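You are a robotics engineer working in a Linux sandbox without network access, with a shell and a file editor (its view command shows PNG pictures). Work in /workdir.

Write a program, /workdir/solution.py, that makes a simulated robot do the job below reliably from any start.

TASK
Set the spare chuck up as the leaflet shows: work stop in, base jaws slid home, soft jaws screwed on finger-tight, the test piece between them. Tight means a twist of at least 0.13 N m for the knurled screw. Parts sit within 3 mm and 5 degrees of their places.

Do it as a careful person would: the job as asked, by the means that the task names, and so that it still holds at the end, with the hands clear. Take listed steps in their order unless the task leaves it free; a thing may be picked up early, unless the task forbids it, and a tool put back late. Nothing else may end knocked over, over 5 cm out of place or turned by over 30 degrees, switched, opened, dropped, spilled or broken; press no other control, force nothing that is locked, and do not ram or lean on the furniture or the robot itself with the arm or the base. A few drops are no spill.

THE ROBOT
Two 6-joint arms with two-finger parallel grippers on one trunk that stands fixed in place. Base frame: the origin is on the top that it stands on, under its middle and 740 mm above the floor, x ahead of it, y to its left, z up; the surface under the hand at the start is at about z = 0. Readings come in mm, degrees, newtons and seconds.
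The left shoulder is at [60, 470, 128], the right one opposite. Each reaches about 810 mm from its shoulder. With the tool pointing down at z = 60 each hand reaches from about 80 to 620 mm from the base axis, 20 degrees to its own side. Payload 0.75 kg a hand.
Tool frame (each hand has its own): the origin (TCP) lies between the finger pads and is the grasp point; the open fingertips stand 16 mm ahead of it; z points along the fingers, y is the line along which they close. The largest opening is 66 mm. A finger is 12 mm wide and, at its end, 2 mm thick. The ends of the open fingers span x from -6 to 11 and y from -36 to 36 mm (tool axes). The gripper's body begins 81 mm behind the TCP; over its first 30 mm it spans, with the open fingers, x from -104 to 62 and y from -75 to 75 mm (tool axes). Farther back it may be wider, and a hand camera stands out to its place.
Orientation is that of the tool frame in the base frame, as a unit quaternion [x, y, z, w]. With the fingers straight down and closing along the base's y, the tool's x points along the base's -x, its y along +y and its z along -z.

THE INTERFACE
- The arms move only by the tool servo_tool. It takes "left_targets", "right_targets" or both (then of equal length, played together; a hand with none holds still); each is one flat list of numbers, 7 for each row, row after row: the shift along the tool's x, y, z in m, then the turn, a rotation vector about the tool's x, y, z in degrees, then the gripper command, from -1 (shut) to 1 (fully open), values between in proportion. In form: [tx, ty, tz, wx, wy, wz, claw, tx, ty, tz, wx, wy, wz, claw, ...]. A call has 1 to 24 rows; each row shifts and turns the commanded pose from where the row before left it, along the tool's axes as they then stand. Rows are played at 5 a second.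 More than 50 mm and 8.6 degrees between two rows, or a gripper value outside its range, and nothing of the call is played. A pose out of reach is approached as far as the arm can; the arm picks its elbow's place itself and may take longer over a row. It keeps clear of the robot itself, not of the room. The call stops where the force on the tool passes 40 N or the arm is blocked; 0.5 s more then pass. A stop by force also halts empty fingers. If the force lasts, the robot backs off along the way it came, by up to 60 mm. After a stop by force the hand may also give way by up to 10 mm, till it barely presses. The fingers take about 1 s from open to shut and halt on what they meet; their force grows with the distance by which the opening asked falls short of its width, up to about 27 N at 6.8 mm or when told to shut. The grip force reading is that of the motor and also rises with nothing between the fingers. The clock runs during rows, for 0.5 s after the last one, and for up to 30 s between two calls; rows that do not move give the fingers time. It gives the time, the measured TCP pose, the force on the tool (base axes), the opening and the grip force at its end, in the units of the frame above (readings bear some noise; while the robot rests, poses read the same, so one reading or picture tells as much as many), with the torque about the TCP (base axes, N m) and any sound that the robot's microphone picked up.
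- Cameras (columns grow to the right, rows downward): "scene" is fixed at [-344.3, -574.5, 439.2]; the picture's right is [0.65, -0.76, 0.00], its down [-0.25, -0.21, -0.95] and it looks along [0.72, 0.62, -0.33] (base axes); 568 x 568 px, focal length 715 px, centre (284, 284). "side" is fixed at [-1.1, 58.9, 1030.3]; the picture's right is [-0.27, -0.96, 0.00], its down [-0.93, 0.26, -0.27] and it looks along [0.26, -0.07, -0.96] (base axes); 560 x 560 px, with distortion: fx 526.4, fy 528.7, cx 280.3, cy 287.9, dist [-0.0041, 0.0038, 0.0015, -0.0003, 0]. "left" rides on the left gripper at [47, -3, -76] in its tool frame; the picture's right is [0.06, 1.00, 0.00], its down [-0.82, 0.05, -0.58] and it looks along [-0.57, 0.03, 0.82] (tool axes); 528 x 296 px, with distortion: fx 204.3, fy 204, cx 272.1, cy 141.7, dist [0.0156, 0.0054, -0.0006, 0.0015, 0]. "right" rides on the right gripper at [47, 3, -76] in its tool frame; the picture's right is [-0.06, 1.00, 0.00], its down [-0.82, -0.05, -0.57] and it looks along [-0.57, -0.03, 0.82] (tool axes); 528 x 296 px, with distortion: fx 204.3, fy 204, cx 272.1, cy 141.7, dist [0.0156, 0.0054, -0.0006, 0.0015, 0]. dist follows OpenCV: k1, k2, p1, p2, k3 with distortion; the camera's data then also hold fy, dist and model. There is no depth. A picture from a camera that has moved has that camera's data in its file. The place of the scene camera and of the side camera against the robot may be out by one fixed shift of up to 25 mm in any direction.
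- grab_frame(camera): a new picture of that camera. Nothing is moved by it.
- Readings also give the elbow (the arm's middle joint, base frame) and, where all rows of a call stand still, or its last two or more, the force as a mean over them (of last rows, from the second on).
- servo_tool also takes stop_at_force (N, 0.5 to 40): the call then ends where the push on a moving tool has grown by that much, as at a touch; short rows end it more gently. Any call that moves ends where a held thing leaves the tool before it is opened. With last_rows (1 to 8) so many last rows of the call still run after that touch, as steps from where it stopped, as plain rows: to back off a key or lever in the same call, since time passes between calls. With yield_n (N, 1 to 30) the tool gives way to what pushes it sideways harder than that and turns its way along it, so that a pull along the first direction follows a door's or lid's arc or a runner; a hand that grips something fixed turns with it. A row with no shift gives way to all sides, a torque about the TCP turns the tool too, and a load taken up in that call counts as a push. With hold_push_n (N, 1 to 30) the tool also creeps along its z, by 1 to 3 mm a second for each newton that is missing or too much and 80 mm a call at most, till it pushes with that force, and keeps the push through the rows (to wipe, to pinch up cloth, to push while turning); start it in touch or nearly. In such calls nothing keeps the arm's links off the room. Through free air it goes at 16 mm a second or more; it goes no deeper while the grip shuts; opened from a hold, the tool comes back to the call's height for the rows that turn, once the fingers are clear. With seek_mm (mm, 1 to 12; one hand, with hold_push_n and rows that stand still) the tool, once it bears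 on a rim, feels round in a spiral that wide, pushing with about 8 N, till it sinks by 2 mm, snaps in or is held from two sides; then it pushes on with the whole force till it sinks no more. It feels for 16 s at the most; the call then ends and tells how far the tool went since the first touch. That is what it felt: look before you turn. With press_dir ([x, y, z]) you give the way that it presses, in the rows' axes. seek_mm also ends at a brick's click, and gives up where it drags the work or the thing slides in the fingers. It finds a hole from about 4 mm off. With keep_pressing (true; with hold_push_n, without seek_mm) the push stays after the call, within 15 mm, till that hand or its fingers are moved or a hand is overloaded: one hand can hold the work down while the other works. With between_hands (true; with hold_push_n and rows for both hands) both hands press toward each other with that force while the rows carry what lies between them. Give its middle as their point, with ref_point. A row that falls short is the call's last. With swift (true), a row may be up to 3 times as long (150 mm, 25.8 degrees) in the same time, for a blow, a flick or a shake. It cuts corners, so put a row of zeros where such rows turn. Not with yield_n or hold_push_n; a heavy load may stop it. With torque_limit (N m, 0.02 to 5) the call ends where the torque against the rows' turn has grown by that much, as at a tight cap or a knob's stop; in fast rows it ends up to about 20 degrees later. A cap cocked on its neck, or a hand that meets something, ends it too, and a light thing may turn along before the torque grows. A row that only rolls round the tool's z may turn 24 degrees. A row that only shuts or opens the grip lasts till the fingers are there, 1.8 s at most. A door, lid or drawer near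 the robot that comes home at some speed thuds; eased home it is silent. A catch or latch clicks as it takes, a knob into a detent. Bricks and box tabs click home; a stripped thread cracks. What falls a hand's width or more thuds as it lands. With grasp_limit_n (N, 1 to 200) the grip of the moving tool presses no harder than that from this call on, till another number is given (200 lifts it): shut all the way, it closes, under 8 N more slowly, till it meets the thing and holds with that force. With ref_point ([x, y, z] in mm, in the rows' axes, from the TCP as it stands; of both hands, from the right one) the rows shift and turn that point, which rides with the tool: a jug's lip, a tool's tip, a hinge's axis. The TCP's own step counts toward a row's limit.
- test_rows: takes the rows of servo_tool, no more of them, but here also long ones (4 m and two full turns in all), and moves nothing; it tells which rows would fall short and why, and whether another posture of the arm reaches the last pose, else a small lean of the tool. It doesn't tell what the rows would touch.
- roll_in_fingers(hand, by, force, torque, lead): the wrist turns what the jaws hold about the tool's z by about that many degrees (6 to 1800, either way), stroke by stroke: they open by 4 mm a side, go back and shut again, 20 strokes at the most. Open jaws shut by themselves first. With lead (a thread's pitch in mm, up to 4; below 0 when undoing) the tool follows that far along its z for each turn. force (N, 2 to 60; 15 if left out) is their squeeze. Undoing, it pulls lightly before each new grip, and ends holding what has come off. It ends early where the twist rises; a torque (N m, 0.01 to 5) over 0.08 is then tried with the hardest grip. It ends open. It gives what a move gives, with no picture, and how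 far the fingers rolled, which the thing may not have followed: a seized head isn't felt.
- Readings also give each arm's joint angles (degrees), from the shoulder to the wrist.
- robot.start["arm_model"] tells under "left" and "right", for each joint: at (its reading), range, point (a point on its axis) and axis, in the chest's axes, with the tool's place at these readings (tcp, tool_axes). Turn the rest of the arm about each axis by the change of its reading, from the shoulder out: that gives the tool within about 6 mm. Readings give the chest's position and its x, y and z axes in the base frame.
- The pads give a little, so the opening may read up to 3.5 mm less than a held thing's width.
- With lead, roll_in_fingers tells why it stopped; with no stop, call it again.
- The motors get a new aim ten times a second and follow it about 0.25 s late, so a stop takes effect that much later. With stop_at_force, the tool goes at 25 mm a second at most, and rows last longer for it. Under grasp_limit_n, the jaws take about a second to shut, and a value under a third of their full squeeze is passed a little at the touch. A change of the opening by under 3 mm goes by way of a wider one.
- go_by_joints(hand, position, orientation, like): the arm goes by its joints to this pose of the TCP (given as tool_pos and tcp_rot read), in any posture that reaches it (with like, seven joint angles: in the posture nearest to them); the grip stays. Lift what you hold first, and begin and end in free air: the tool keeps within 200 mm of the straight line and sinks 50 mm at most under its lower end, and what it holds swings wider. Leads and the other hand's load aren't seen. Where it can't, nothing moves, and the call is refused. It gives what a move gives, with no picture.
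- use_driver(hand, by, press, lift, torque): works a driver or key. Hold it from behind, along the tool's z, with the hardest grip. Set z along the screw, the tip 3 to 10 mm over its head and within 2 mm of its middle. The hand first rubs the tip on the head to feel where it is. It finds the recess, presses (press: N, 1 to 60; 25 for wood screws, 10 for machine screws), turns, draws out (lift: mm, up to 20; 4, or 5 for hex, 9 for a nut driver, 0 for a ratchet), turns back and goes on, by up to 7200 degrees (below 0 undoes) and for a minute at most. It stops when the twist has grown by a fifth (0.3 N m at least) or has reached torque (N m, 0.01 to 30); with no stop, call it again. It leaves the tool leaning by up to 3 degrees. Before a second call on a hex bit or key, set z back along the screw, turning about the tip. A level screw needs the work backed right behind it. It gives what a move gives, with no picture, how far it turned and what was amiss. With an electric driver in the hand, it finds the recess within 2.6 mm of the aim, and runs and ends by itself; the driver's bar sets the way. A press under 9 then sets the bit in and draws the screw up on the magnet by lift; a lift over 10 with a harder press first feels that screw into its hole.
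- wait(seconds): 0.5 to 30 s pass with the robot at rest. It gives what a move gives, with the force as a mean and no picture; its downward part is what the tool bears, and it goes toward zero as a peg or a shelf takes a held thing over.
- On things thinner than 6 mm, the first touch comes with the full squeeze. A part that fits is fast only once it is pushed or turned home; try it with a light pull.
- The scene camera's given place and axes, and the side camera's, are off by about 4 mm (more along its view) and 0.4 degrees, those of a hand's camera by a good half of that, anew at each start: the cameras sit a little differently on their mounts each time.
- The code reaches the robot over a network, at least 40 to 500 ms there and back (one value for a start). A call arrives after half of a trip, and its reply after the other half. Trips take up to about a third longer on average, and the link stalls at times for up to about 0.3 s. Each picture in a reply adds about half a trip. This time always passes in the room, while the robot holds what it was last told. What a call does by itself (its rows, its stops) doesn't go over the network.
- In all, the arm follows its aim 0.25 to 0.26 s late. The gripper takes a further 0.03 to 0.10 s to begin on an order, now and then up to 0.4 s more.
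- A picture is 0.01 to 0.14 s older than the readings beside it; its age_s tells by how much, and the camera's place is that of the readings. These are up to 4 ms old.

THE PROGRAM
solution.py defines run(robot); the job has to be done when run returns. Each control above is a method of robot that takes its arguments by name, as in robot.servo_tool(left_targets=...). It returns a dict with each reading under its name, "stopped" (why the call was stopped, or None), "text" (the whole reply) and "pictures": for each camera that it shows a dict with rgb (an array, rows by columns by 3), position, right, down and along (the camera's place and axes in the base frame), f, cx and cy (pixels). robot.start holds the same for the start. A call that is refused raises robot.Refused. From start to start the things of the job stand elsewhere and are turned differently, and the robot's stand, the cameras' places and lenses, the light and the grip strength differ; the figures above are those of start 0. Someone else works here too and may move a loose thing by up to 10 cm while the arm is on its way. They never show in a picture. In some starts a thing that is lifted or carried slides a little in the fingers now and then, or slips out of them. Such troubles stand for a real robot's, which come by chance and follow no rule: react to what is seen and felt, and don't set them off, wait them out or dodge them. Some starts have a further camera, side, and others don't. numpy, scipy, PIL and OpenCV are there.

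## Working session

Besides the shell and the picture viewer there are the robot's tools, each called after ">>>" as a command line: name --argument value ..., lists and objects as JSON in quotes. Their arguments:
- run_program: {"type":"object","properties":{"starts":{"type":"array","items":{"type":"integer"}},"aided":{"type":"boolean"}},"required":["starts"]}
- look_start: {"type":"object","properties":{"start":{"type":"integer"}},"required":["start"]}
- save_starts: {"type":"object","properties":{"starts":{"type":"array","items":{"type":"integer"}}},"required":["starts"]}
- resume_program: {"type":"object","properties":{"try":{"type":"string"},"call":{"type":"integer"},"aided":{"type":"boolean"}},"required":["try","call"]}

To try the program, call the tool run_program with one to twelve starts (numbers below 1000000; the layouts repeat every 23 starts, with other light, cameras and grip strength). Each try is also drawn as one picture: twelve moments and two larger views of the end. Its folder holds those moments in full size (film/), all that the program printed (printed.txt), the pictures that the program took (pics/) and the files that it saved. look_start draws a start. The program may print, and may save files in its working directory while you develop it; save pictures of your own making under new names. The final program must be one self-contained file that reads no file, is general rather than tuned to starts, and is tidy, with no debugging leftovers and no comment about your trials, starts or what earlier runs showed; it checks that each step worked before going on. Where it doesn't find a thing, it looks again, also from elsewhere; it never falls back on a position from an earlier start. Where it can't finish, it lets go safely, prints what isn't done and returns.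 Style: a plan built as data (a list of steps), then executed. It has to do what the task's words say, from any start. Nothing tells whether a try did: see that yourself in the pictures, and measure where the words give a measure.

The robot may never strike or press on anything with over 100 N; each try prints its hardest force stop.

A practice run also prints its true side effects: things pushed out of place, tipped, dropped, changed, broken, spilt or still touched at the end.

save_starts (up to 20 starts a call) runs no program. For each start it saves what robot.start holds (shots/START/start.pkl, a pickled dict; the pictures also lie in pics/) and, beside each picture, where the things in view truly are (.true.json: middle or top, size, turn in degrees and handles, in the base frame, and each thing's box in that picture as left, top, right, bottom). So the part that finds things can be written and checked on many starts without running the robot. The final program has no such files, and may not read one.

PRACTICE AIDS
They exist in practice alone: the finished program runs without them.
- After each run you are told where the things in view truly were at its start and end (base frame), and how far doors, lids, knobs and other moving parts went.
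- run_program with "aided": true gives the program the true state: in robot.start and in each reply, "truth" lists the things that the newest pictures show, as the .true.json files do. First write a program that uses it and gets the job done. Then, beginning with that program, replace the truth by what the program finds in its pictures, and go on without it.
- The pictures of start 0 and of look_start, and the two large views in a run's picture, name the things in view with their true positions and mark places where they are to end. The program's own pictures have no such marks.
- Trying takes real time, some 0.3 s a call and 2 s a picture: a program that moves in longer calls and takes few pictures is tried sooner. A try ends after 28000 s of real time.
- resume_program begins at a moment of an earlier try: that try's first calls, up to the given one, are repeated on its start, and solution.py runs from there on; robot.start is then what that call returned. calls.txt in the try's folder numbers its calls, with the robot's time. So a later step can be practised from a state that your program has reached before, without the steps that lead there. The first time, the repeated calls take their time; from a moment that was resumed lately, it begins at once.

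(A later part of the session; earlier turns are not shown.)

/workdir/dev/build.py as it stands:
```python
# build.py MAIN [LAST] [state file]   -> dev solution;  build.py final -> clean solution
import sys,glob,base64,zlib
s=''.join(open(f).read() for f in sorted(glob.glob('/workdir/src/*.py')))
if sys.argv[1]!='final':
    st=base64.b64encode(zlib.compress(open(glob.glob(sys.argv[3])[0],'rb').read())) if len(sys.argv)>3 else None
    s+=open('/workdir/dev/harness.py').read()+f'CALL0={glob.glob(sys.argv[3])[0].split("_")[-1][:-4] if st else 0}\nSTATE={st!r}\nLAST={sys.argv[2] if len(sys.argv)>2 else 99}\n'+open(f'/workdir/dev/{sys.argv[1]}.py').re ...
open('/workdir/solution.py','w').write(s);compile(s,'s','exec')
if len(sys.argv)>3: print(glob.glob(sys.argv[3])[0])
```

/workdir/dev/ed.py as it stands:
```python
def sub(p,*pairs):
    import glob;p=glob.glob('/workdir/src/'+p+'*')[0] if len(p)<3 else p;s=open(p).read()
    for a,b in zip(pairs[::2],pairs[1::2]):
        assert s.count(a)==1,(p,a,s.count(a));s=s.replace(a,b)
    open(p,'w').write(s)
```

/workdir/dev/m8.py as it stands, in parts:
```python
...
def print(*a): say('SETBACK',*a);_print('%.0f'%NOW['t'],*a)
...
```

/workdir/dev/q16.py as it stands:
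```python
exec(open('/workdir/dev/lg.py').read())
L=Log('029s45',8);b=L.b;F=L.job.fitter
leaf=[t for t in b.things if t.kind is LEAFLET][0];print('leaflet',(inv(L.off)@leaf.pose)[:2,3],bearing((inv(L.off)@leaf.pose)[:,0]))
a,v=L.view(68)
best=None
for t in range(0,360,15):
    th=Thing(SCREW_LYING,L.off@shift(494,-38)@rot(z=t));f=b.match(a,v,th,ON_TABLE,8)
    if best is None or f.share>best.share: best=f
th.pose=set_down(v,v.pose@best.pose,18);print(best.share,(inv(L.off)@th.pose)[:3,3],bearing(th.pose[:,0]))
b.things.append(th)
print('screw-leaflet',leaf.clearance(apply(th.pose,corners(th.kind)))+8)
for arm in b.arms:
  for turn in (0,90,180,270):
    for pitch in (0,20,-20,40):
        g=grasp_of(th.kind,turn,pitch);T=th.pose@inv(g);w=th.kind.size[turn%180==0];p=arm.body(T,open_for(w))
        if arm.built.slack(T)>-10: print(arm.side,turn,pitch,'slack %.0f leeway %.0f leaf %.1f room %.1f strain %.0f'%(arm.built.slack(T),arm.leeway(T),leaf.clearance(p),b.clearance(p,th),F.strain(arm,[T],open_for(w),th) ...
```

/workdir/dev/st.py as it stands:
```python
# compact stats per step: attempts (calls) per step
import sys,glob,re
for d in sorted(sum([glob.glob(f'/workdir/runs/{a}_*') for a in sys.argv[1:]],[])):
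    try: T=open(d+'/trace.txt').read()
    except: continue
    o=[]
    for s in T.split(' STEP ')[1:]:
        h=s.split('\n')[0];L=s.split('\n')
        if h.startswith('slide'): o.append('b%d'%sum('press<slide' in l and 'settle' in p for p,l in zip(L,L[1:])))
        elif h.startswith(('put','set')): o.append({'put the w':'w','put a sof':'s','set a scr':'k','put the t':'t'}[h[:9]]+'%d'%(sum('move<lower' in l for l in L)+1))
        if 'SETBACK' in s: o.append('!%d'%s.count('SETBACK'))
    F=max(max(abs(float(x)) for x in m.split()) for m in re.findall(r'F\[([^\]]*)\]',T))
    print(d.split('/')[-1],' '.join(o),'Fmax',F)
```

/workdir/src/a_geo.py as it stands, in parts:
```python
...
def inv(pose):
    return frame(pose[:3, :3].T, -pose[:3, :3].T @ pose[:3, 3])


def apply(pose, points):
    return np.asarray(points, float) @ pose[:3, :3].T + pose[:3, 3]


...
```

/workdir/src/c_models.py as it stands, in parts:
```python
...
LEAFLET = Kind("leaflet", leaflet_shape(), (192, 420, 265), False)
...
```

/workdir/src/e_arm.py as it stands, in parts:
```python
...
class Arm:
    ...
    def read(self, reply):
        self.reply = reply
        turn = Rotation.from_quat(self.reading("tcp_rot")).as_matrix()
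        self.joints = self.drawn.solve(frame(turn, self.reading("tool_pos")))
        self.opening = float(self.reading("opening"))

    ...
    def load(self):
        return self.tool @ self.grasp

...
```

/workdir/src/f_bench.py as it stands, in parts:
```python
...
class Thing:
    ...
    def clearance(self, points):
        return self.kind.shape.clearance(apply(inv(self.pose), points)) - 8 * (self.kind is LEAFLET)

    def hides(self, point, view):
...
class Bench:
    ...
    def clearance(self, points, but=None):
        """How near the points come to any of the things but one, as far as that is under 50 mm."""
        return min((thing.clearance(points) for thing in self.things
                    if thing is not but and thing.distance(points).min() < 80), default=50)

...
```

```bash
cd /workdir && python3 dev/p1.py 0 1 | sed 's/ [0-9]*s / /' > /tmp/p_old.txt; python3 - <<'EOF'
exec(open('dev/ed.py').read())
sub('f','''        return self.kind.shape.clearance(apply(inv(self.pose), points)) - 8 * (self.kind is LEAFLET)
''','''        """How near points come to the thing; the leaflet, which tips easily, counts as nearer than it is."""
        room = self.kind.shape.clearance(apply(inv(self.pose), points))
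        return max(room - 8, room / 5) if self.kind is LEAFLET else room
''')
EOF
python3 dev/p1.py 0 1 | sed 's/ [0-9]*s / /' > /tmp/p_new.txt; diff /tmp/p_old.txt /tmp/p_new.txt; python3 dev/q16.py | tail -3; awk '/STEP bring the jaw up to the test piece \(slot 2\)/{f=1} f' runs/029_start53/trace.txt | cut -c1-170 | head -32
```

```text
right 180 -20 slack 27 leeway 16 leaf -0.3 room -0.3 strain inf
right 270 20 slack 26 leeway 16 leaf 1.5 room 1.5 strain 18
right 270 40 slack 66 leeway 23 leaf 1.5 room -0.7 strain inf
968 STEP bring the jaw up to the test piece (slot 2)
973 536  travel<approach 17 l [317.9 47.3 143.6] o24.4 F[1 -1 1]  
973   pic 97 look chuck 1.00/0.85 62 [0.0 -0.1 -0.3 0.0 0.0 -0.0]
973   pic 97 measure knurled screw 0.95/0.89 145 [-0.1 0.1 0.0 -0.0 0.3 0.0]
974 538  grip<shift_jaw 1 l [317.8 47.6 143.1] o28.5 F[-1 -1 2]  
975 539  move<settle 3 l [317.7 46.2 128.6] o28.5 F[-1 2 2]  
976 540  move<settle 2 l [317.3 45.5 131.7] o28.5 F[1 -2 0]  
977 541  move<settle 2 l [317.3 45.5 129.5] o28.5 F[2 -4 0]  
978 542  move<settle 2 l [317.8 45.6 133.4] o28.5 F[-3 3 -1]  
979 543  grip<shut_on 1 l [318.5 45.7 134.8] o0.0 F[-1 2 0]  
979 SETBACK bring the jaw up to the test piece (slot 2): the fingers didn't shut on the part
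980 544  ease<recover 1 l [318.2 45.9 135.1] o0.0 F[-1 1 -0]  
981 545  grip<recover 1 l [318.8 45.4 137.2] o8.1 F[0 0 0]  
982 546  move<recover 3 l [319.0 45.7 156.9] o8.1 F[-0 -0 -2]  
983 547  ease<recover 1 r [277.1 -400.3 231.7] o24.4 F[-1 -1 -0]  
984 548  grip<recover 1 r [278.1 -399.4 231.8] o32.6 F[-2 -0 -0]  
985 549  move<recover 2 r [278.2 -399.4 231.9] o32.6 F[1 -1 -0]  
986 550  travel<approach 4 l [319.1 48.0 140.2] o25.2 F[0 -1 2]  
986   pic 98 look chuck 1.00/0.83 58 [0.3 0.3 0.0 -0.0 0.0 -0.0]
986   pic 98 measure knurled screw 0.96/0.89 146 [1.7 0.7 -0.0 0.0 0.0 0.0]
986 === STATE 23 call 551
986 STEP bring the jaw up to the test piece (slot 3)
991 552  travel<park 18 l [279.4 399.1 234.3] o25.2 F[4 -1 2]  
996 553  travel<approach 19 r [319.0 -60.9 140.5] o24.4 F[1 0 2]  
996   pic 99 look chuck 0.95/0.68 61 [-0.2 -0.1 -0.4 -0.0 -0.0 0.0]
996   pic 99 measure knurled screw 0.98/0.91 121 [-0.0 -0.2 0.3 -0.1 0.1 -0.0]
997 555  grip<shift_jaw 1 r [319.3 -60.9 140.2] o28.5 F[-0 -0 2]  
998 556  move<settle 3 r [318.9 -59.6 130.2] o28.5 F[1 1 1]  
999 557  move<settle 2 r [317.5 -61.4 129.5] o28.5 F[4 6 0]  
1000 558  move<settle 2 r [318.7 -62.3 128.9] o28.5 F[-1 -4 0]  
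1001 559  move<settle 2 r [318.4 -61.8 128.6] o28.5 F[-3 -4 -2]  
1002 560  grip<shut_on 1 r [318.7 -61.9 128.6] o16.6 F[-3 -6 0]  
```

```bash
cd /workdir && awk '/STEP put the test piece/{f=1} /STEP bring/{f=0} f' runs/029_start54/trace.txt | cut -c1-150 | grep -v "look chuck"| tail -48; grep -B12 "SETBACK" runs/029_start54/trace.txt | cut -c1-170
```

```text
984 STEP put the test piece between the jaws
984 PLAN test piece [53 53 48] left pitch 0 cost 19 slack 100 [-10 16 104 -2 60 124] [-53 21 79 -1 80 126] cpu 0.6
991 524  travel<take 24 l [475.3 338.0 118.4] o66.0 F[4 -1 0]  
993 525  travel<take 8 l [462.8 389.7 77.5] o66.0 F[1 -1 3]  
993   pic 92 measure test piece 0.92/0.86 307 [1.8 -0.5 1.0 0.1 -0.2 2.4]
995 527  move<settle 2 l [463.6 390.2 79.3] o66.0 F[2 -1 1]  
997 528  move<settle 6 l [464.1 390.1 47.7] o66.0 F[2 0 2]  
998 529  grip<shut_on 1 l [463.7 389.7 47.3] o52.8 F[-1 1 3]  
1000 530  move<pick 5 l [118.2 300.1 -66.2]t1.0 o52.8 F[-1 -0 -8]  
1005 531  travel<lower 19 l [0.0 -0.8 48.6]t0.4 o52.8 F[1 -2 -2]  
1005   pic 93 see_load test piece 0.85/0.77 252 [0.5 0.1 1.6 0.4 0.5 0.0]
1007 533  move<settle 6 l [-0.5 0.4 32.3]t0.5 o52.8 F[3 -5 -3]  
1009 534  press<sink_in 7 l [1.2 0.9 26.9]t0.5 o52.8 F[5 -4 3]  
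1009   pic 94 see_load test piece 0.90/0.86 262 [-1.9 -0.3 -0.2 -0.1 3.0 -0.0]
1011 536  move<lower 2 l [-0.7 0.9 33.3]t0.2 o52.8 F[2 -4 -3]  
1011   pic 95 see_load test piece 0.92/0.88 265 [-0.1 -0.0 0.1 0.0 0.2 -0.0]
1014 538  press<sink_in 8 l [3.0 0.1 25.5]t0.6 o52.8 F[3 -1 4]  
1014   pic 96 see_load test piece 0.88/0.82 210 [-4.4 0.2 -1.0 -0.2 6.3 -0.0]
1016 540  move<lower 2 l [-1.1 0.5 34.0]t0.3 o52.8 F[3 -5 -4]  
1016   pic 97 see_load test piece 0.93/0.90 215 [-2.9 -0.0 -1.0 -0.1 3.6 -0.0]
1018 542  move<settle 2 l [-1.4 -0.3 33.6]t0.5 o52.8 F[4 -5 -3]  
1020 543  press<sink_in 8 l [1.3 0.0 23.8]t0.4 o52.8 F[2 -2 2]  
1020   pic 98 see_load test piece 0.91/0.84 224 [-2.1 -0.0 1.4 -0.1 4.8 -0.0]
1022 545  move<lower 2 l [-1.1 0.4 34.7]t0.3 o52.8 F[3 -6 -3]  
1022   pic 99 see_load test piece 0.92/0.89 229 [-0.6 -0.1 -0.9 -0.1 -0.1 -0.0]
1024 547  move<settle 2 l [-0.9 -0.2 33.2]t0.4 o52.8 F[2 -4 -2]  
1026 548  press<sink_in 8 l [1.4 -0.6 24.9]t0.4 o52.8 F[1 -2 3]  
1026   pic 100 see_load test piece 0.83/0.77 204 [-2.8 0.1 0.2 -0.1 4.8 0.0]
1028 550  move<lower 2 l [-0.8 -0.1 32.7]t0.3 o52.8 F[3 -4 -3]  
1028   pic 101 see_load test piece 0.95/0.89 234 [-1.6 -0.0 -0.1 -0.1 2.5 0.0]
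1030 552  move<settle 2 l [-1.3 -1.0 32.8]t0.4 o52.8 F[2 -5 -3]  
1031 553  move<settle 2 l [-0.8 1.2 31.5]t0.3 o52.8 F[2 -2 -4]  
1032 554  move<settle 2 l [-0.9 1.3 31.7]t0.3 o52.8 F[0 0 -6]  
1033 555  move<settle 2 l [-0.4 0.3 32.8]t0.1 o52.8 F[-2 2 -6]  
1035 556  press<sink_in 8 l [-0.9 -0.7 20.5]t0.4 o52.8 F[-1 -1 -2]  
1035   pic 102 see_load test piece 0.94/0.89 231 [0.1 -0.3 -0.4 -0.3 -0.2 -0.0]
1038 558  press<sink_in 9 l [0.3 -1.3 0.0]t0.5 o52.8 F[-1 -2 8]  
1039 559  ease<release 1 l [0.2 -1.4 0.0]t0.4 o52.8 F[-0 0 -4]  
1040 560  grip<release 1 l [337.4 91.2 129.8] o60.8 F[-0 0 -1]  
1042 561  move<release 6 l [336.9 91.8 169.0] o60.8 F[-1 1 -3]  
1043 562  grip<release 1 l [336.9 91.8 169.8] o65.8 F[0 0 -2]  
1043   pic 103 measure test piece 0.83/0.70 232 [0.3 -0.9 -0.1 0.1 0.1 -0.0]
1043 === STATE 21 call 563
334   pic 39 see_load base jaw 0.80/0.73 155 [0.1 0.1 -0.2 -0.0 -0.1 0.3]
334   pic 39 look chuck 0.76/0.58 63 [-0.2 0.4 -0.0 -0.0 -0.0 0.0]
336 136  press<slide 3 l [45.2 0.2 1.0 -0.1 0.2 0.2] o19.8 F[4 -3 -4]  
337 137  press<slide 3 l [41.0 -0.1 0.5 0.0 0.3 0.1] o19.8 F[2 -5 -4]  
339 138  press<push_home 12 l [17.7 0.4 1.4 0.2 -0.1 -0.4] o19.8 F[-3 4 -1]  stopped in row 8 (left hand): the force on the tool changed by as much as was asked; the comm
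340 139 go_by take_aim<press 0 l [17.6 0.1 1.4 0.0 -0.0 -0.6] o19.8 F[-0 0 -4]  
341 140  ease<release 1 l [17.5 0.1 1.3 0.0 -0.0 -0.6] o19.8 F[-1 -1 -5]  
342 141  grip<release 1 l [377.6 33.3 85.5] o27.8 F[-2 2 -1]  
344 142  move<release 6 l [378.2 32.8 124.4] o27.8 F[-1 1 -3]  
346 143  grip<release 1 l [378.0 32.2 125.5] o65.8 F[1 -1 -1]  
346   pic 40 look chuck 0.96/0.87 103 [0.3 0.2 0.6 -0.0 -0.0 0.0]
346   pic 40 measure base jaw 0.77/0.73 177 [17.9 -0.5 -0.3 0.0 -0.4 -0.8]
346 SETBACK slide a base jaw home (slot 3): the base jaw doesn't sit in its place
```

```bash
cd /workdir && for d in runs/029_start*; do echo -n "$(basename $d) "; grep "roll<tighten" $d/trace.txt | sed -E 's/.* T([-0-9.]+) q([-0-9]+) g([0-9]+) *(stopped)?.*/\1\4@\2,g\3/' | sed 's/stopped/*/' | tr '\n' ' ' | sed -E 's/,g[0-9]+ ([-0-9])/ \1/g'; echo; done; python3 - <<'EOF'
import pickle
EV=pickle.load(open('/workdir/runs/029_start54/ev.pkl','rb'))
P=[e for e in EV if e[0]=='pic']
print([t for t in P[-1][4] if 'screw' in t['name']][:1])
EOF
grep "roll<tighten" runs/029_start54/trace.txt | head -2
```

```text
029_start39 -0.03*@-4 0.18@48 0.01*@-8 0.16@48 -0.13*@-53 0.13@2 -0.14*@-56 0.11@2 -0.04*@12 0.23@62 -0.08*@5 0.23@62,g33 
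029_start41 -0.16*@-12 0.13@46 -0.09*@-12 0.06@46 -0.08*@-56 0.17@1 -0.04*@-55 0.18@0 -0.02*@9 0.23@61 -0.07*@15 0.22@61,g33 
029_start45 
029_start46 -0.01*@3 0.15@50 -0.01*@-7 0.15@50 -0.08*@-53 0.13@5 -0.11*@-53 0.13@4 -0.05*@11 0.12@58 -0.16*@1 0.14@58,g33 
029_start47 -0.11*@-18 0.19@38 0.02*@-17 0.22@37 -0.05*@-62 0.25@-8 -0.02*@-57 0.22@-8 -0.02*@21 0.19@73 -0.07*@17 0.16@73,g33 
029_start48 -0.08*@-6 0.09@51 -0.04*@-7 0.15@51 -0.10*@-48 0.13@7 -0.09*@-49 0.09@7 -0.05*@63 0.11@119 0.01*@65 0.16@119,g27 
029_start49 -0.06*@9 0.16@53 -0.05*@11 0.12@53 -0.06*@-42 0.18@7 -0.08*@-41 0.18@7 -0.04*@19 0.14@63 -0.01*@22 0.11@63,g26 
029_start50 -0.08*@-50 0.20@4 -0.03*@-48 0.23@4 -0.03*@-51 0.21@3 -0.09*@-52 0.18@3 -0.04*@-4 0.12@52 -0.11*@-6 0.08@52,g33 
029_start51 -0.09*@-33 0.21@19 0.04*@-30 0.18@19 -0.10*@-45 0.09@-2 -0.08*@-61 0.12@-3 -0.05*@14 0.26@66 0.01*@18 0.19@66,g33 
029_start52 0.01*@-19 0.14@38 -0.05*@-19 0.10@38 -0.04*@-51 0.14@-5 -0.11*@-63 0.13@-5 -0.03*@52 0.13@108 -0.06*@51 0.19@108,g27 
029_start53 -0.05*@-2 0.18@48 -0.04*@-0 0.19@48 -0.10*@-55 0.12@1 -0.09*@-57 0.12@1 -0.07*@5 0.21@57 -0.01*@9 0.21@58,g33 
029_start54 -0.17*@3 0.13@59 -0.04*@1 0.07@59 -0.07*@-44 0.14@13 -0.04*@-42 0.21@13 -0.09*@-111 0.24@-56 -0.15*@-111 0.21@-56,g33 
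[{'name': 'knurled screw', 'centre': [272.0, 100.0, 97.0], 'size': [18.0, 18.0, 41.0], 'yaw': -178.0, 'tilt': 0, 'foot_top_z': [76.0, 118.0]}]
675 329  roll<tighten 14 l [280.7 91.2 128.1] o16.4 F[-0 -0 -2] T-0.17 q3 g33 stopped in row 3 (left hand): the torque grew by the amount asked; the commanded pose is now the measured one
679 331  roll<tighten 15 l [280.1 91.5 128.2] o16.6 F[-2 -0 -4] T0.13 q59 g33 
```

```bash
cd /workdir && python3 dev/build.py m1
```

```text
(no output)
```

>>> run_program --starts '[55,56,57,58,59,60,61,62,63,64,65,66]' --aided true

```text
start 55: the program ran to its end; ended at 1182 s after 670 calls; force stops 0; side effects: none; picture: runs/030_start55/film.png
truly, at the start (base frame, mm): work stop middle [316.0, 112.0, 17.0], turned -83.0 degrees; base jaw middle [80.0, 88.0, 21.0], turned -169.0 degrees; soft jaw middle [73.0, -219.0, 15.0], turned -15.0 degrees; base jaw middle [233.0, 170.0, 21.0], turned 177.0 degrees; soft jaw middle [185.0, -233.0, 15.0], turned 130.0 degrees; base jaw middle [209.0, 222.0, 21.0], turned -175.0 degrees; soft jaw middle [142.0, -314.0, 15.0], turned 27.0 degrees; test piece middle [339.0, 289.0, 24.0], turned 112.0 degrees; knurled screw middle [300.0, -270.0, 25.0], turned -100.0 degrees; knurled screw middle [291.0, -319.0, 25.0], turned -100.0 degrees; knurled screw middle [282.0, -368.0, 25.0], turned -100.0 degrees; screw holder middle [291.0, -319.0, 12.0], turned -100.0 degrees; g clamp middle [495.0, 390.0, 13.0], turned -80.0 degrees; parts bin middle [435.0, -540.0, 63.0], turned -90.0 degrees; leaflet middle [461.0, -42.0, 133.0], turned -89.0 degrees
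truly, at the end (base frame, mm): work stop middle [185.0, -50.0, 69.0], turned -85.0 degrees; base jaw middle [124.0, -50.0, 69.0], turned 179.0 degrees; soft jaw middle [214.0, 0.0, 97.0], turned 59.0 degrees; base jaw middle [216.0, 3.0, 69.0], turned 59.0 degrees; soft jaw middle [127.0, -50.0, 97.0], turned 179.0 degrees; base jaw middle [215.0, -102.0, 69.0], turned -60.0 degrees; soft jaw middle [214.0, -100.0, 97.0], turned -61.0 degrees; test piece middle [184.0, -50.0, 110.0], turned 22.0 degrees; knurled screw middle [121.0, -50.0, 97.0], turned -103.0 degrees; knurled screw middle [217.0, 5.0, 97.0], turned 163.0 degrees; knurled screw middle [217.0, -105.0, 97.0], turned 31.0 degrees; screw holder middle [291.0, -319.0, 12.0], turned -100.0 degrees; parts bin middle [435.0, -540.0, 63.0], turned -90.0 degrees; g clamp middle [495.0, 390.0, 13.0], turned -80.0 degrees; leaflet middle [461.0, -42.0, 133.0], turned -89.0 degrees
403 slide a base jaw home (slot 3): something is in the way of the left hand
414 slide a base jaw home (slot 3): the left arm was stopped: stopped in row 6 (left hand): the arm was blocked; the commanded pose is now the measured one

start 56: the program ran to its end; ended at 1007 s after 556 calls; force stops 0; side effects: none; picture: runs/030_start56/film.png
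truly, at the start (base frame, mm): work stop middle [411.0, 259.0, 17.0], turned -71.0 degrees; base jaw middle [302.0, 215.0, 21.0], turned 25.0 degrees; soft jaw middle [289.0, -122.0, 15.0], turned -22.0 degrees; base jaw middle [229.0, 241.0, 21.0], turned 84.0 degrees; soft jaw middle [368.0, -188.0, 15.0], turned 15.0 degrees; base jaw middle [260.0, 366.0, 21.0], turned -164.0 degrees; soft jaw middle [427.0, -263.0, 15.0], turned 10.0 degrees; test piece middle [510.0, 346.0, 24.0], turned -62.0 degrees; knurled screw middle [483.0, -85.0, 25.0], turned -89.0 degrees; knurled screw middle [483.0, -135.0, 25.0], turned -89.0 degrees; knurled screw middle [484.0, -185.0, 25.0], turned -89.0 degrees; screw holder middle [483.0, -135.0, 12.0], turned -89.0 degrees; leaflet middle [619.0, 50.0, 133.0], turned -90.0 degrees; parts bin middle [585.0, -440.0, 63.0], turned -90.0 degrees
truly, at the end (base frame, mm): work stop middle [335.0, 50.0, 69.0], turned -72.0 degrees; base jaw middle [275.0, 50.0, 69.0], turned -179.0 degrees; soft jaw middle [277.0, 50.0, 97.0], turned -180.0 degrees; base jaw middle [366.0, 103.0, 69.0], turned 59.0 degrees; soft jaw middle [364.0, 101.0, 97.0], turned 59.0 degrees; base jaw middle [366.0, -2.0, 69.0], turned -60.0 degrees; soft jaw middle [364.0, 0.0, 97.0], turned -60.0 degrees; test piece middle [335.0, 50.0, 110.0], turned -90.0 degrees; knurled screw middle [272.0, 50.0, 97.0], turned 137.0 degrees; knurled screw middle [367.0, 105.0, 97.0], turned -164.0 degrees; knurled screw middle [367.0, -5.0, 97.0], turned -149.0 degrees; parts bin middle [585.0, -440.0, 63.0], turned -90.0 degrees; screw holder middle [483.0, -135.0, 12.0], turned -90.0 degrees

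start 57: the program ran to its end; ended at 985 s after 571 calls; force stops 0; side effects: none; picture: runs/030_start57/film.png
truly, at the start (base frame, mm): work stop middle [384.0, 143.0, 17.0], turned -94.0 degrees; base jaw middle [173.0, 171.0, 21.0], turned 173.0 degrees; soft jaw middle [280.0, -163.0, 15.0], turned 31.0 degrees; base jaw middle [344.0, 224.0, 21.0], turned -119.0 degrees; soft jaw middle [309.0, -243.0, 15.0], turned -12.0 degrees; base jaw middle [224.0, 227.0, 21.0], turned -171.0 degrees; soft jaw middle [212.0, -263.0, 15.0], turned -9.0 degrees; test piece middle [476.0, 294.0, 24.0], turned -110.0 degrees; knurled screw middle [392.0, -212.0, 25.0], turned -74.0 degrees; knurled screw middle [406.0, -260.0, 25.0], turned -74.0 degrees; knurled screw middle [419.0, -308.0, 25.0], turned -74.0 degrees; g clamp middle [595.0, 440.0, 13.0], turned -80.0 degrees; screw holder middle [406.0, -260.0, 12.0], turned -74.0 degrees; parts bin middle [535.0, -490.0, 63.0], turned -90.0 degrees
truly, at the end (base frame, mm): work stop middle [285.0, 1.0, 69.0], turned -98.0 degrees; base jaw middle [224.0, 0.0, 69.0], turned 179.0 degrees; soft jaw middle [226.0, 0.0, 97.0], turned 180.0 degrees; base jaw middle [315.0, 53.0, 69.0], turned 59.0 degrees; soft jaw middle [314.0, 50.0, 97.0], turned 59.0 degrees; base jaw middle [315.0, -52.0, 69.0], turned -60.0 degrees; soft jaw middle [314.0, -50.0, 97.0], turned -60.0 degrees; test piece middle [285.0, 0.0, 110.0], turned -146.0 degrees; knurled screw middle [221.0, 0.0, 97.0], turned 152.0 degrees; knurled screw middle [317.0, 55.0, 97.0], turned -172.0 degrees; knurled screw middle [317.0, -54.0, 97.0], turned 78.0 degrees; screw holder middle [406.0, -260.0, 12.0], turned -74.0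 degrees; parts bin middle [535.0, -490.0, 63.0], turned -90.0 degrees; g clamp middle [595.0, 440.0, 13.0], turned -80.0 degrees; leaflet middle [565.0, -88.0, 133.0], turned -90.0 degrees

start 58: the program ran to its end; ended at 984 s after 588 calls; force stops 0; side effects: none; picture: runs/030_start58/film.png
truly, at the start (base frame, mm): work stop middle [369.0, 236.0, 17.0], turned -80.0 degrees; base jaw middle [189.0, 204.0, 21.0], turned -178.0 degrees; soft jaw middle [161.0, -118.0, 15.0], turned 15.0 degrees; base jaw middle [309.0, 312.0, 21.0], turned -146.0 degrees; soft jaw middle [137.0, -196.0, 15.0], turned 4.0 degrees; base jaw middle [182.0, 334.0, 21.0], turned 84.0 degrees; soft jaw middle [224.0, -234.0, 15.0], turned 27.0 degrees; test piece middle [350.0, 387.0, 24.0], turned 83.0 degrees; knurled screw middle [371.0, -114.0, 25.0], turned -125.0 degrees; knurled screw middle [342.0, -155.0, 25.0], turned -125.0 degrees; knurled screw middle [313.0, -196.0, 25.0], turned -125.0 degrees; screw holder middle [342.0, -155.0, 12.0], turned -125.0 degrees; leaflet middle [519.0, 50.0, 133.0], turned -90.0 degrees; parts bin middle [485.0, -440.0, 63.0], turned -90.0 degrees
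truly, at the end (base frame, mm): work stop middle [235.0, 50.0, 69.0], turned -92.0 degrees; base jaw middle [174.0, 50.0, 69.0], turned 179.0 degrees; soft jaw middle [176.0, 50.0, 97.0], turned 179.0 degrees; base jaw middle [265.0, 103.0, 69.0], turned 59.0 degrees; soft jaw middle [264.0, 100.0, 97.0], turned 59.0 degrees; base jaw middle [265.0, -2.0, 69.0], turned -60.0 degrees; soft jaw middle [264.0, 0.0, 97.0], turned -60.0 degrees; test piece middle [234.0, 50.0, 110.0], turned 44.0 degrees; knurled screw middle [171.0, 50.0, 97.0], turned -116.0 degrees; knurled screw middle [267.0, 105.0, 97.0], turned 121.0 degrees; knurled screw middle [267.0, -5.0, 97.0], turned 19.0 degrees; parts bin middle [485.0, -440.0, 63.0], turned -90.0 degrees; screw holder middle [341.0, -156.0, 12.0], turned -125.0 degrees; g clamp middle [545.0, 490.0, 13.0], turned -80.0 degrees; leaflet middle [519.0, 50.0, 133.0], turned -90.0 degrees

start 59: the program ran to its end; ended at 1116 s after 547 calls; force stops 0; side effects: none; picture: runs/030_start59/film.png
truly, at the start (base frame, mm): work stop middle [416.0, 254.0, 17.0], turned 153.0 degrees; base jaw middle [189.0, 292.0, 21.0], turned -146.0 degrees; soft jaw middle [175.0, -67.0, 15.0], turned 171.0 degrees; base jaw middle [376.0, 341.0, 21.0], turned 72.0 degrees; soft jaw middle [159.0, -144.0, 15.0], turned 38.0 degrees; base jaw middle [250.0, 421.0, 21.0], turned -175.0 degrees; soft jaw middle [232.0, -194.0, 15.0], turned -68.0 degrees; test piece middle [388.0, 430.0, 24.0], turned -101.0 degrees; knurled screw middle [362.0, -148.0, 25.0], turned -73.0 degrees; knurled screw middle [376.0, -196.0, 25.0], turned -73.0 degrees; knurled screw middle [391.0, -243.0, 25.0], turned -73.0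 degrees; screw holder middle [376.0, -196.0, 12.0], turned -73.0 degrees; leaflet middle [566.0, 90.0, 133.0], turned -90.0 degrees; parts bin middle [535.0, -390.0, 63.0], turned -90.0 degrees
truly, at the end (base frame, mm): work stop middle [285.0, 99.0, 69.0], turned 139.0 degrees; base jaw middle [224.0, 100.0, 69.0], turned -180.0 degrees; soft jaw middle [227.0, 100.0, 97.0], turned 180.0 degrees; base jaw middle [315.0, 153.0, 69.0], turned 59.0 degrees; soft jaw middle [314.0, 151.0, 97.0], turned 58.0 degrees; base jaw middle [315.0, 48.0, 69.0], turned -61.0 degrees; soft jaw middle [314.0, 50.0, 97.0], turned -60.0 degrees; test piece middle [285.0, 101.0, 110.0], turned -147.0 degrees; knurled screw middle [221.0, 100.0, 97.0], turned -149.0 degrees; knurled screw middle [317.0, 155.0, 97.0], turned -134.0 degrees; knurled screw middle [317.0, 45.0, 97.0], turned -149.0 degrees; screw holder middle [376.0, -196.0, 12.0], turned -73.0 degrees; parts bin middle [535.0, -390.0, 63.0], turned -90.0 degrees; g clamp middle [595.0, 540.0, 13.0], turned -80.0 degrees; leaflet middle [566.0, 90.0, 133.0], turned -90.0 degrees

start 60: the program ran to its end; ended at 1045 s after 543 calls; force stops 0; side effects: none; picture: runs/030_start60/film.png
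truly, at the start (base frame, mm): work stop middle [333.0, 206.0, 17.0], turned -95.0 degrees; base jaw middle [190.0, 227.0, 21.0], turned -138.0 degrees; soft jaw middle [219.0, -108.0, 15.0], turned 26.0 degrees; base jaw middle [278.0, 305.0, 21.0], turned -176.0 degrees; soft jaw middle [134.0, -114.0, 15.0], turned -13.0 degrees; base jaw middle [175.0, 329.0, 21.0], turned -157.0 degrees; soft jaw middle [217.0, -198.0, 15.0], turned -120.0 degrees; test piece middle [421.0, 326.0, 24.0], turned 23.0 degrees; knurled screw middle [309.0, -123.0, 25.0], turned -74.0 degrees; knurled screw middle [323.0, -171.0, 25.0], turned -74.0 degrees; knurled screw middle [337.0, -219.0, 25.0], turned -74.0 degrees; leaflet middle [514.0, 37.0, 133.0], turned -92.0 degrees; screw holder middle [323.0, -171.0, 12.0], turned -74.0 degrees; parts bin middle [485.0, -440.0, 63.0], turned -90.0 degrees
truly, at the end (base frame, mm): work stop middle [235.0, 50.0, 69.0], turned -98.0 degrees; base jaw middle [174.0, 50.0, 69.0], turned -180.0 degrees; soft jaw middle [176.0, 50.0, 97.0], turned -180.0 degrees; base jaw middle [265.0, 102.0, 69.0], turned 59.0 degrees; soft jaw middle [264.0, 100.0, 97.0], turned 60.0 degrees; base jaw middle [266.0, -2.0, 69.0], turned -60.0 degrees; soft jaw middle [264.0, 0.0, 97.0], turned -60.0 degrees; test piece middle [234.0, 50.0, 110.0], turned -8.0 degrees; knurled screw middle [171.0, 50.0, 97.0], turned 152.0 degrees; knurled screw middle [267.0, 105.0, 97.0], turned -118.0 degrees; knurled screw middle [267.0, -5.0, 97.0], turned 48.0 degrees; parts bin middle [485.0, -440.0, 63.0], turned -90.0 degrees; screw holder middle [322.0, -172.0, 12.0], turned -74.0 degrees; g clamp middle [545.0, 490.0, 13.0], turned -80.0 degrees

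start 61: the program ran to its end; ended at 1046 s after 583 calls; force stops 0; side effects: none; picture: runs/030_start61/film.png
truly, at the start (base frame, mm): work stop middle [316.0, 294.0, 17.0], turned -65.0 degrees; base jaw middle [327.0, 198.0, 21.0], turned -53.0 degrees; soft jaw middle [133.0, -138.0, 15.0], turned 146.0 degrees; base jaw middle [132.0, 266.0, 21.0], turned 116.0 degrees; soft jaw middle [126.0, -69.0, 15.0], turned -27.0 degrees; base jaw middle [343.0, 363.0, 21.0], turned 163.0 degrees; soft jaw middle [128.0, -246.0, 15.0], turned 26.0 degrees; test piece middle [426.0, 325.0, 24.0], turned -177.0 degrees; knurled screw middle [324.0, -156.0, 25.0], turned -80.0 degrees; knurled screw middle [333.0, -205.0, 25.0], turned -80.0 degrees; knurled screw middle [341.0, -255.0, 25.0], turned -80.0 degrees; leaflet middle [493.0, 70.0, 133.0], turned -90.0 degrees; parts bin middle [485.0, -440.0, 63.0], turned -90.0 degrees; screw holder middle [333.0, -205.0, 12.0], turned -80.0 degrees
truly, at the end (base frame, mm): work stop middle [235.0, 50.0, 69.0], turned -61.0 degrees; base jaw middle [174.0, 50.0, 69.0], turned 180.0 degrees; soft jaw middle [264.0, 100.0, 97.0], turned 59.0 degrees; base jaw middle [265.0, 102.0, 69.0], turned 59.0 degrees; soft jaw middle [177.0, 51.0, 97.0], turned 180.0 degrees; base jaw middle [266.0, -3.0, 69.0], turned -60.0 degrees; soft jaw middle [265.0, 0.0, 97.0], turned -60.0 degrees; test piece middle [235.0, 50.0, 110.0], turned 91.0 degrees; knurled screw middle [171.0, 50.0, 97.0], turned 147.0 degrees; knurled screw middle [267.0, 105.0, 97.0], turned -129.0 degrees; knurled screw middle [267.0, -5.0, 97.0], turned 56.0 degrees; screw holder middle [332.0, -205.0, 12.0], turned -81.0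 degrees; parts bin middle [485.0, -440.0, 63.0], turned -90.0 degrees; g clamp middle [545.0, 490.0, 13.0], turned -80.0 degrees; leaflet middle [493.0, 70.0, 133.0], turned -90.0 degrees
148 put the work stop in: the work stop has slipped from the fingers
328 put a soft jaw on (slot 1): the soft jaw isn't where it was

start 62: the program ran to its end; ended at 1005 s after 529 calls; force stops 0; side effects: none; picture: runs/030_start62/film.png
truly, at the start (base frame, mm): work stop middle [422.0, 237.0, 17.0], turned 128.0 degrees; base jaw middle [255.0, 213.0, 21.0], turned 149.0 degrees; soft jaw middle [201.0, -163.0, 15.0], turned 178.0 degrees; base jaw middle [289.0, 274.0, 21.0], turned -160.0 degrees; soft jaw middle [301.0, -136.0, 15.0], turned -150.0 degrees; base jaw middle [285.0, 365.0, 21.0], turned -175.0 degrees; soft jaw middle [256.0, -275.0, 15.0], turned -3.0 degrees; test piece middle [436.0, 336.0, 24.0], turned -79.0 degrees; knurled screw middle [379.0, -114.0, 25.0], turned -64.0 degrees; knurled screw middle [401.0, -159.0, 25.0], turned -64.0 degrees; knurled screw middle [424.0, -204.0, 25.0], turned -64.0 degrees; leaflet middle [569.0, 50.0, 133.0], turned -90.0 degrees; screw holder middle [401.0, -159.0, 12.0], turned -64.0 degrees; parts bin middle [535.0, -440.0, 63.0], turned -90.0 degrees
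truly, at the end (base frame, mm): work stop middle [285.0, 50.0, 69.0], turned 125.0 degrees; base jaw middle [224.0, 50.0, 69.0], turned 180.0 degrees; soft jaw middle [314.0, 100.0, 97.0], turned 59.0 degrees; base jaw middle [315.0, 102.0, 69.0], turned 59.0 degrees; soft jaw middle [227.0, 50.0, 97.0], turned 180.0 degrees; base jaw middle [316.0, -3.0, 69.0], turned -60.0 degrees; soft jaw middle [315.0, -1.0, 97.0], turned -61.0 degrees; test piece middle [284.0, 49.0, 110.0], turned -111.0 degrees; knurled screw middle [221.0, 50.0, 97.0], turned 0.0 degrees; knurled screw middle [317.0, 105.0, 97.0], turned -148.0 degrees; knurled screw middle [317.0, -6.0, 97.0], turned 76.0 degrees; parts bin middle [535.0, -440.0, 63.0], turned -90.0 degrees; screw holder middle [400.0, -160.0, 12.0], turned -63.0 degrees; g clamp middle [595.0, 490.0, 13.0], turned -80.0 degrees

start 63: the program ran to its end; ended at 957 s after 542 calls; force stops 0; side effects: none; picture: runs/030_start63/film.png
truly, at the start (base frame, mm): work stop middle [472.0, 256.0, 17.0], turned 170.0 degrees; base jaw middle [215.0, 279.0, 21.0], turned 153.0 degrees; soft jaw middle [285.0, -86.0, 15.0], turned 75.0 degrees; base jaw middle [334.0, 285.0, 21.0], turned -150.0 degrees; soft jaw middle [347.0, -133.0, 15.0], turned -60.0 degrees; base jaw middle [329.0, 352.0, 21.0], turned -24.0 degrees; soft jaw middle [230.0, -181.0, 15.0], turned 11.0 degrees; test piece middle [493.0, 441.0, 24.0], turned -114.0 degrees; knurled screw middle [418.0, -83.0, 25.0], turned -68.0 degrees; knurled screw middle [437.0, -129.0, 25.0], turned -68.0 degrees; knurled screw middle [456.0, -175.0, 25.0], turned -68.0 degrees; screw holder middle [437.0, -129.0, 12.0], turned -68.0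 degrees; leaflet middle [619.0, 100.0, 133.0], turned -90.0 degrees; parts bin middle [585.0, -390.0, 63.0], turned -90.0 degrees
truly, at the end (base frame, mm): work stop middle [335.0, 100.0, 69.0], turned 170.0 degrees; base jaw middle [365.0, 153.0, 69.0], turned 60.0 degrees; soft jaw middle [277.0, 101.0, 97.0], turned 180.0 degrees; base jaw middle [274.0, 100.0, 69.0], turned -180.0 degrees; soft jaw middle [364.0, 151.0, 97.0], turned 60.0 degrees; base jaw middle [365.0, 48.0, 69.0], turned -60.0 degrees; soft jaw middle [365.0, 50.0, 97.0], turned -60.0 degrees; test piece middle [334.0, 100.0, 110.0], turned -158.0 degrees; knurled screw middle [271.0, 100.0, 97.0], turned -161.0 degrees; knurled screw middle [367.0, 155.0, 97.0], turned 17.0 degrees; knurled screw middle [367.0, 46.0, 97.0], turned -116.0 degrees; parts bin middle [585.0, -390.0, 63.0], turned -90.0 degrees; screw holder middle [436.0, -129.0, 12.0], turned -67.0 degrees

start 64: the program ran to its end; ended at 922 s after 521 calls; force stops 0; side effects: none; picture: runs/030_start64/film.png
truly, at the start (base frame, mm): work stop middle [316.0, 266.0, 17.0], turned 106.0 degrees; base jaw middle [169.0, 192.0, 21.0], turned -169.0 degrees; soft jaw middle [154.0, -145.0, 15.0], turned 1.0 degrees; base jaw middle [117.0, 262.0, 21.0], turned 147.0 degrees; soft jaw middle [140.0, -207.0, 15.0], turned -164.0 degrees; base jaw middle [234.0, 282.0, 21.0], turned 164.0 degrees; soft jaw middle [240.0, -143.0, 15.0], turned -38.0 degrees; test piece middle [380.0, 345.0, 24.0], turned -69.0 degrees; knurled screw middle [325.0, -180.0, 25.0], turned -82.0 degrees; knurled screw middle [333.0, -230.0, 25.0], turned -82.0 degrees; knurled screw middle [340.0, -279.0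, 25.0], turned -82.0 degrees; leaflet middle [508.0, 28.0, 133.0], turned -86.0 degrees; screw holder middle [333.0, -230.0, 12.0], turned -82.0 degrees; parts bin middle [485.0, -440.0, 63.0], turned -90.0 degrees
truly, at the end (base frame, mm): work stop middle [235.0, 50.0, 69.0], turned 105.0 degrees; base jaw middle [174.0, 50.0, 69.0], turned -180.0 degrees; soft jaw middle [264.0, 100.0, 97.0], turned 60.0 degrees; base jaw middle [265.0, -3.0, 69.0], turned -60.0 degrees; soft jaw middle [264.0, 0.0, 97.0], turned -61.0 degrees; base jaw middle [265.0, 102.0, 69.0], turned 59.0 degrees; soft jaw middle [176.0, 50.0, 97.0], turned 179.0 degrees; test piece middle [234.0, 50.0, 110.0], turned -93.0 degrees; knurled screw middle [171.0, 50.0, 97.0], turned 2.0 degrees; knurled screw middle [267.0, 105.0, 97.0], turned -164.0 degrees; knurled screw middle [267.0, -5.0, 97.0], turned 62.0 degrees; screw holder middle [331.0, -230.0, 12.0], turned -81.0 degrees; parts bin middle [485.0, -440.0, 63.0], turned -90.0 degrees; g clamp middle [545.0, 490.0, 13.0], turned -80.0 degrees

start 65: the program ran to its end; ended at 1133 s after 573 calls; force stops 0; side effects: none; picture: runs/030_start65/film.png
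truly, at the start (base frame, mm): work stop middle [328.0, 322.0, 17.0], turned -88.0 degrees; base jaw middle [277.0, 250.0, 21.0], turned 173.0 degrees; soft jaw middle [164.0, -65.0, 15.0], turned 178.0 degrees; base jaw middle [189.0, 325.0, 21.0], turned 178.0 degrees; soft jaw middle [126.0, -135.0, 15.0], turned -30.0 degrees; base jaw middle [182.0, 383.0, 21.0], turned 176.0 degrees; soft jaw middle [241.0, -220.0, 15.0], turned -29.0 degrees; test piece middle [356.0, 419.0, 24.0], turned -90.0 degrees; knurled screw middle [330.0, -92.0, 25.0], turned -89.0 degrees; knurled screw middle [331.0, -142.0, 25.0], turned -89.0 degrees; knurled screw middle [332.0, -192.0, 25.0], turned -89.0 degrees; leaflet middle [511.0, 32.0, 133.0], turned -89.0 degrees; parts bin middle [485.0, -390.0, 63.0], turned -90.0 degrees; screw holder middle [331.0, -142.0, 12.0], turned -89.0 degrees
truly, at the end (base frame, mm): work stop middle [235.0, 100.0, 69.0], turned -89.0 degrees; base jaw middle [175.0, 100.0, 69.0], turned 180.0 degrees; soft jaw middle [177.0, 100.0, 97.0], turned 180.0 degrees; base jaw middle [265.0, 153.0, 69.0], turned 60.0 degrees; soft jaw middle [264.0, 151.0, 97.0], turned 59.0 degrees; base jaw middle [265.0, 47.0, 69.0], turned -61.0 degrees; soft jaw middle [264.0, 50.0, 97.0], turned -61.0 degrees; test piece middle [235.0, 100.0, 110.0], turned -135.0 degrees; knurled screw middle [172.0, 100.0, 97.0], turned 70.0 degrees; knurled screw middle [267.0, 156.0, 97.0], turned -3.0 degrees; knurled screw middle [267.0, 45.0, 97.0], turned -147.0 degrees; parts bin middle [485.0, -390.0, 63.0], turned -90.0 degrees; screw holder middle [331.0, -142.0, 12.0], turned -89.0 degrees; g clamp middle [545.0, 540.0, 13.0], turned -80.0 degrees
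209 slide a base jaw home (slot 2): the base jaw has slipped from the fingers
325 put a soft jaw on (slot 1): the soft jaw has slipped from the fingers

start 66: the program ran to its end; ended at 1115 s after 637 calls; force stops 0; side effects: none; picture: runs/030_start66/film.png
truly, at the start (base frame, mm): work stop middle [277.0, 158.0, 17.0], turned -88.0 degrees; base jaw middle [97.0, 179.0, 21.0], turned -167.0 degrees; soft jaw middle [177.0, -161.0, 15.0], turned 2.0 degrees; base jaw middle [177.0, 178.0, 21.0], turned 37.0 degrees; soft jaw middle [78.0, -228.0, 15.0], turned -17.0 degrees; base jaw middle [224.0, 332.0, 21.0], turned -178.0 degrees; soft jaw middle [58.0, -290.0, 15.0], turned -156.0 degrees; test piece middle [350.0, 320.0, 24.0], turned -67.0 degrees; knurled screw middle [287.0, -237.0, 25.0], turned -82.0 degrees; knurled screw middle [294.0, -287.0, 25.0], turned -82.0 degrees; knurled screw middle [301.0, -336.0, 25.0], turned -82.0 degrees; parts bin middle [435.0, -490.0, 63.0], turned -90.0 degrees; screw holder middle [294.0, -287.0, 12.0], turned -82.0 degrees; g clamp middle [495.0, 440.0, 13.0], turned -80.0 degrees
truly, at the end (base frame, mm): work stop middle [185.0, 0.0, 69.0], turned -88.0 degrees; base jaw middle [215.0, 52.0, 69.0], turned 59.0 degrees; soft jaw middle [127.0, 0.0, 97.0], turned 180.0 degrees; base jaw middle [124.0, 0.0, 69.0], turned 180.0 degrees; soft jaw middle [214.0, 51.0, 97.0], turned 59.0 degrees; base jaw middle [216.0, -52.0, 69.0], turned -60.0 degrees; soft jaw middle [214.0, -50.0, 97.0], turned -60.0 degrees; test piece middle [185.0, 0.0, 110.0], turned -90.0 degrees; knurled screw middle [121.0, 0.0, 97.0], turned 3.0 degrees; knurled screw middle [217.0, 55.0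, 97.0], turned -148.0 degrees; knurled screw middle [217.0, -55.0, 97.0], turned 45.0 degrees; screw holder middle [294.0, -287.0, 12.0], turned -82.0 degrees; parts bin middle [435.0, -490.0, 63.0], turned -90.0 degrees; g clamp middle [495.0, 440.0, 13.0], turned -80.0 degrees; leaflet middle [433.0, 44.0, 133.0], turned -94.0 degrees
381 put a soft jaw on (slot 2): the soft jaw isn't where it was
1032 put the test piece between the jaws: the test piece doesn't sit in its place
```

```bash
cd /workdir; python3 dev/st.py 030; awk '/STEP slide a base jaw home \(slot 3\)/{f=1} /STEP put a soft/{f=0} f' runs/030_start55/trace.txt | cut -c1-230 | grep -v "look chuck"| head -44
```

```text
030_start55 w1 b1 b5 b6 !2 s1 s1 s1 k1 k1 k1 t2 Fmax 16.0
030_start56 w1 b1 b1 b1 s1 s1 s1 k1 k1 k1 t1 Fmax 15.0
030_start57 w1 b1 b1 b1 s1 s1 s1 k1 k1 k1 t2 Fmax 15.0
030_start58 w1 b1 b1 b6 s1 s1 s1 k1 k1 k1 t1 Fmax 16.0
030_start59 w1 b2 b2 b1 s1 s1 s1 k1 k1 k2 t2 Fmax 15.0
030_start60 w1 b1 b3 b1 s1 s1 s1 k1 k1 k1 t2 Fmax 16.0
030_start61 w1 !1 b1 b1 b1 s1 !1 s1 s1 k1 k1 k1 t5 Fmax 13.0
030_start62 w1 b2 b1 b1 s1 s1 s1 k1 k1 k1 t1 Fmax 13.0
030_start63 w1 b1 b1 b1 s1 s1 s1 k1 k1 k1 t1 Fmax 13.0
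030_start64 w1 b1 b1 b1 s1 s1 s1 k1 k1 k1 t1 Fmax 17.0
030_start65 w1 b1 b1 !1 b1 s1 !1 s1 s1 k1 k1 k1 t1 Fmax 16.0
030_start66 w1 b1 b1 b4 s1 s1 !1 s1 k1 k1 k1 t5 !1 Fmax 14.0
294 STEP slide a base jaw home (slot 3)
294 PLAN base jaw [62 20 41] left pitch 30 cost 33 slack 91 [-43 12 119 -23 72 144] [-78 31 76 13 44 -24] cpu 0.0
300 142  travel<take 24 l [242.8 142.3 120.4] o37.7 F[2 -4 -0]  
304 143  travel<take 16 l [219.3 212.7 77.1] o37.7 F[1 -0 3]  
304   pic 36 measure base jaw 0.82/0.72 197 [1.0 0.8 0.6 0.1 -0.2 0.1]
307 145  move<settle 6 l [217.6 211.8 44.7] o37.7 F[2 -0 2]  
308 146  grip<shut_on 1 l [217.3 212.0 43.9] o19.7 F[1 -0 4]  
310 147  move<pick 5 l [-284.6 157.3 -26.6 -0.3 -0.2 -114.6] o19.7 F[-0 -0 -6]  
315 148  travel<slide 23 l [27.8 1.0 42.1 0.1 0.7 0.1] o19.7 F[-2 7 -3]  
315   pic 37 see_load base jaw 0.79/0.70 201 [-1.3 -0.2 0.5 -0.4 0.8 -0.2]
318 150  move<settle 6 l [53.3 0.3 25.5 -0.0 5.3 0.0] o19.7 F[-3 9 -4]  
319 151  move<settle 5 l [52.9 0.1 -0.2 0.1 5.3 0.1] o19.7 F[3 -11 -2]  
320 152  move<settle 2 l [53.2 0.2 2.4 0.1 5.2 0.1] o19.7 F[1 1 -5]  
322 153  press<slide 3 l [49.6 -2.0 1.5 -0.2 5.2 0.0] o19.7 F[4 -11 -2]  
324 154  press<slide 6 l [50.1 -0.5 -4.1 0.1 4.7 0.1] o19.7 F[3 -10 -2]  
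325 155  press<slide 3 l [48.5 -0.1 -4.8 0.2 5.0 0.1] o19.7 F[2 -11 -3]  
328 156  stir<slide 11 l [47.3 -0.3 -6.1 -0.2 5.3 -0.2] o19.7 F[1 -7 -2]  
328   pic 38 see_load base jaw 0.68/0.53 177 [4.1 -0.0 0.1 -0.1 -6.6 -0.2]
330 158  press<slide 4 l [54.5 1.8 -8.1 0.1 0.0 -0.1] o19.7 F[-2 9 -4]  
330   pic 39 see_load base jaw 0.77/0.69 199 [0.4 0.3 -0.2 0.4 -0.2 -0.1]
332 160  move<settle 3 l [52.4 -0.6 1.3 -0.0 5.1 -0.1] o19.7 F[-2 8 -5]  
333 161  move<settle 2 l [53.1 0.4 1.1 -0.0 5.1 -0.1] o19.7 F[-3 7 -4]  
334 162  press<slide 3 l [49.1 1.0 -8.3 0.2 5.6 0.1] o19.7 F[4 -14 -4]  
335 163  press<slide 4 l [49.0 -0.8 -9.3 -0.1 5.2 -0.2] o19.7 F[4 -12 -2]  
337 164  press<slide 4 l [48.6 -0.3 -8.3 0.1 5.1 -0.1] o19.7 F[4 -13 -3]  
340 165  stir<slide 11 l [46.7 0.3 -4.3 0.1 5.3 0.2] o19.7 F[-2 3 -4]  
340   pic 40 see_load base jaw 0.77/0.65 201 [4.2 0.1 0.2 0.3 -7.2 0.3]
342 167  press<slide 4 l [58.0 1.1 -7.8 -0.4 -1.7 -0.1] o19.7 F[-3 7 -4]  
342   pic 41 see_load base jaw 0.81/0.75 212 [-0.2 0.0 0.1 0.1 0.1 0.0]
344 169  move<settle 3 l [59.8 -1.0 1.6 -1.7 -2.3 -0.6] o19.7 F[3 -9 -2]  
345 170  move<settle 3 l [57.5 -0.4 -3.7 -1.7 -1.7 -0.2] o19.7 F[-1 5 -4]  
346 171  move<settle 3 l [60.9 -1.1 4.2 -1.8 -2.6 -0.8] o19.7 F[-0 2 -5]  
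348 172  move<settle 3 l [58.9 -0.0 -6.8 -1.5 -1.5 -0.2] o19.7 F[-3 8 -3]  
350 173  press<slide 7 l [53.9 -3.2 -1.7 -1.6 -0.6 -0.7] o19.7 F[1 -5 -4]  
351 174  press<slide 4 l [52.4 -2.6 -10.0 -1.4 -0.0 -0.3] o19.7 F[-2 5 -4]  
353 175  press<slide 5 l [50.1 -1.6 -7.9 -1.1 0.2 -0.6] o19.7 F[1 -3 -5]  
356 176  stir<slide 11 l [52.0 -0.2 -8.4 -1.3 0.3 -0.4] o19.7 F[-3 8 -4]  
359 177  stir<slide 11 l [50.8 -0.6 -1.6 -1.2 0.1 -0.3] o19.7 F[-1 4 -5]  
359   pic 42 see_load base jaw 0.75/0.65 197 [0.7 -0.0 -0.1 -0.0 -1.0 -0.0]
361 179  press<slide 4 l [59.1 0.2 -4.9 -0.8 -2.5 0.2] o19.7 F[-2 8 -4]  
361   pic 43 see_load base jaw 0.82/0.76 217 [-0.1 0.0 0.1 0.1 0.0 -0.0]
363 181  move<settle 3 l [60.2 -2.3 -1.1 -1.9 -3.1 -0.5] o19.7 F[2 -10 -3]  
364 182  move<settle 3 l [58.1 -1.9 -3.1 -1.9 -2.7 -0.6] o19.7 F[0 -2 -6]  
365 183  move<settle 3 l [60.2 -1.9 -0.7 -2.0 -3.4 -0.6] o19.7 F[4 -9 -2]  
```

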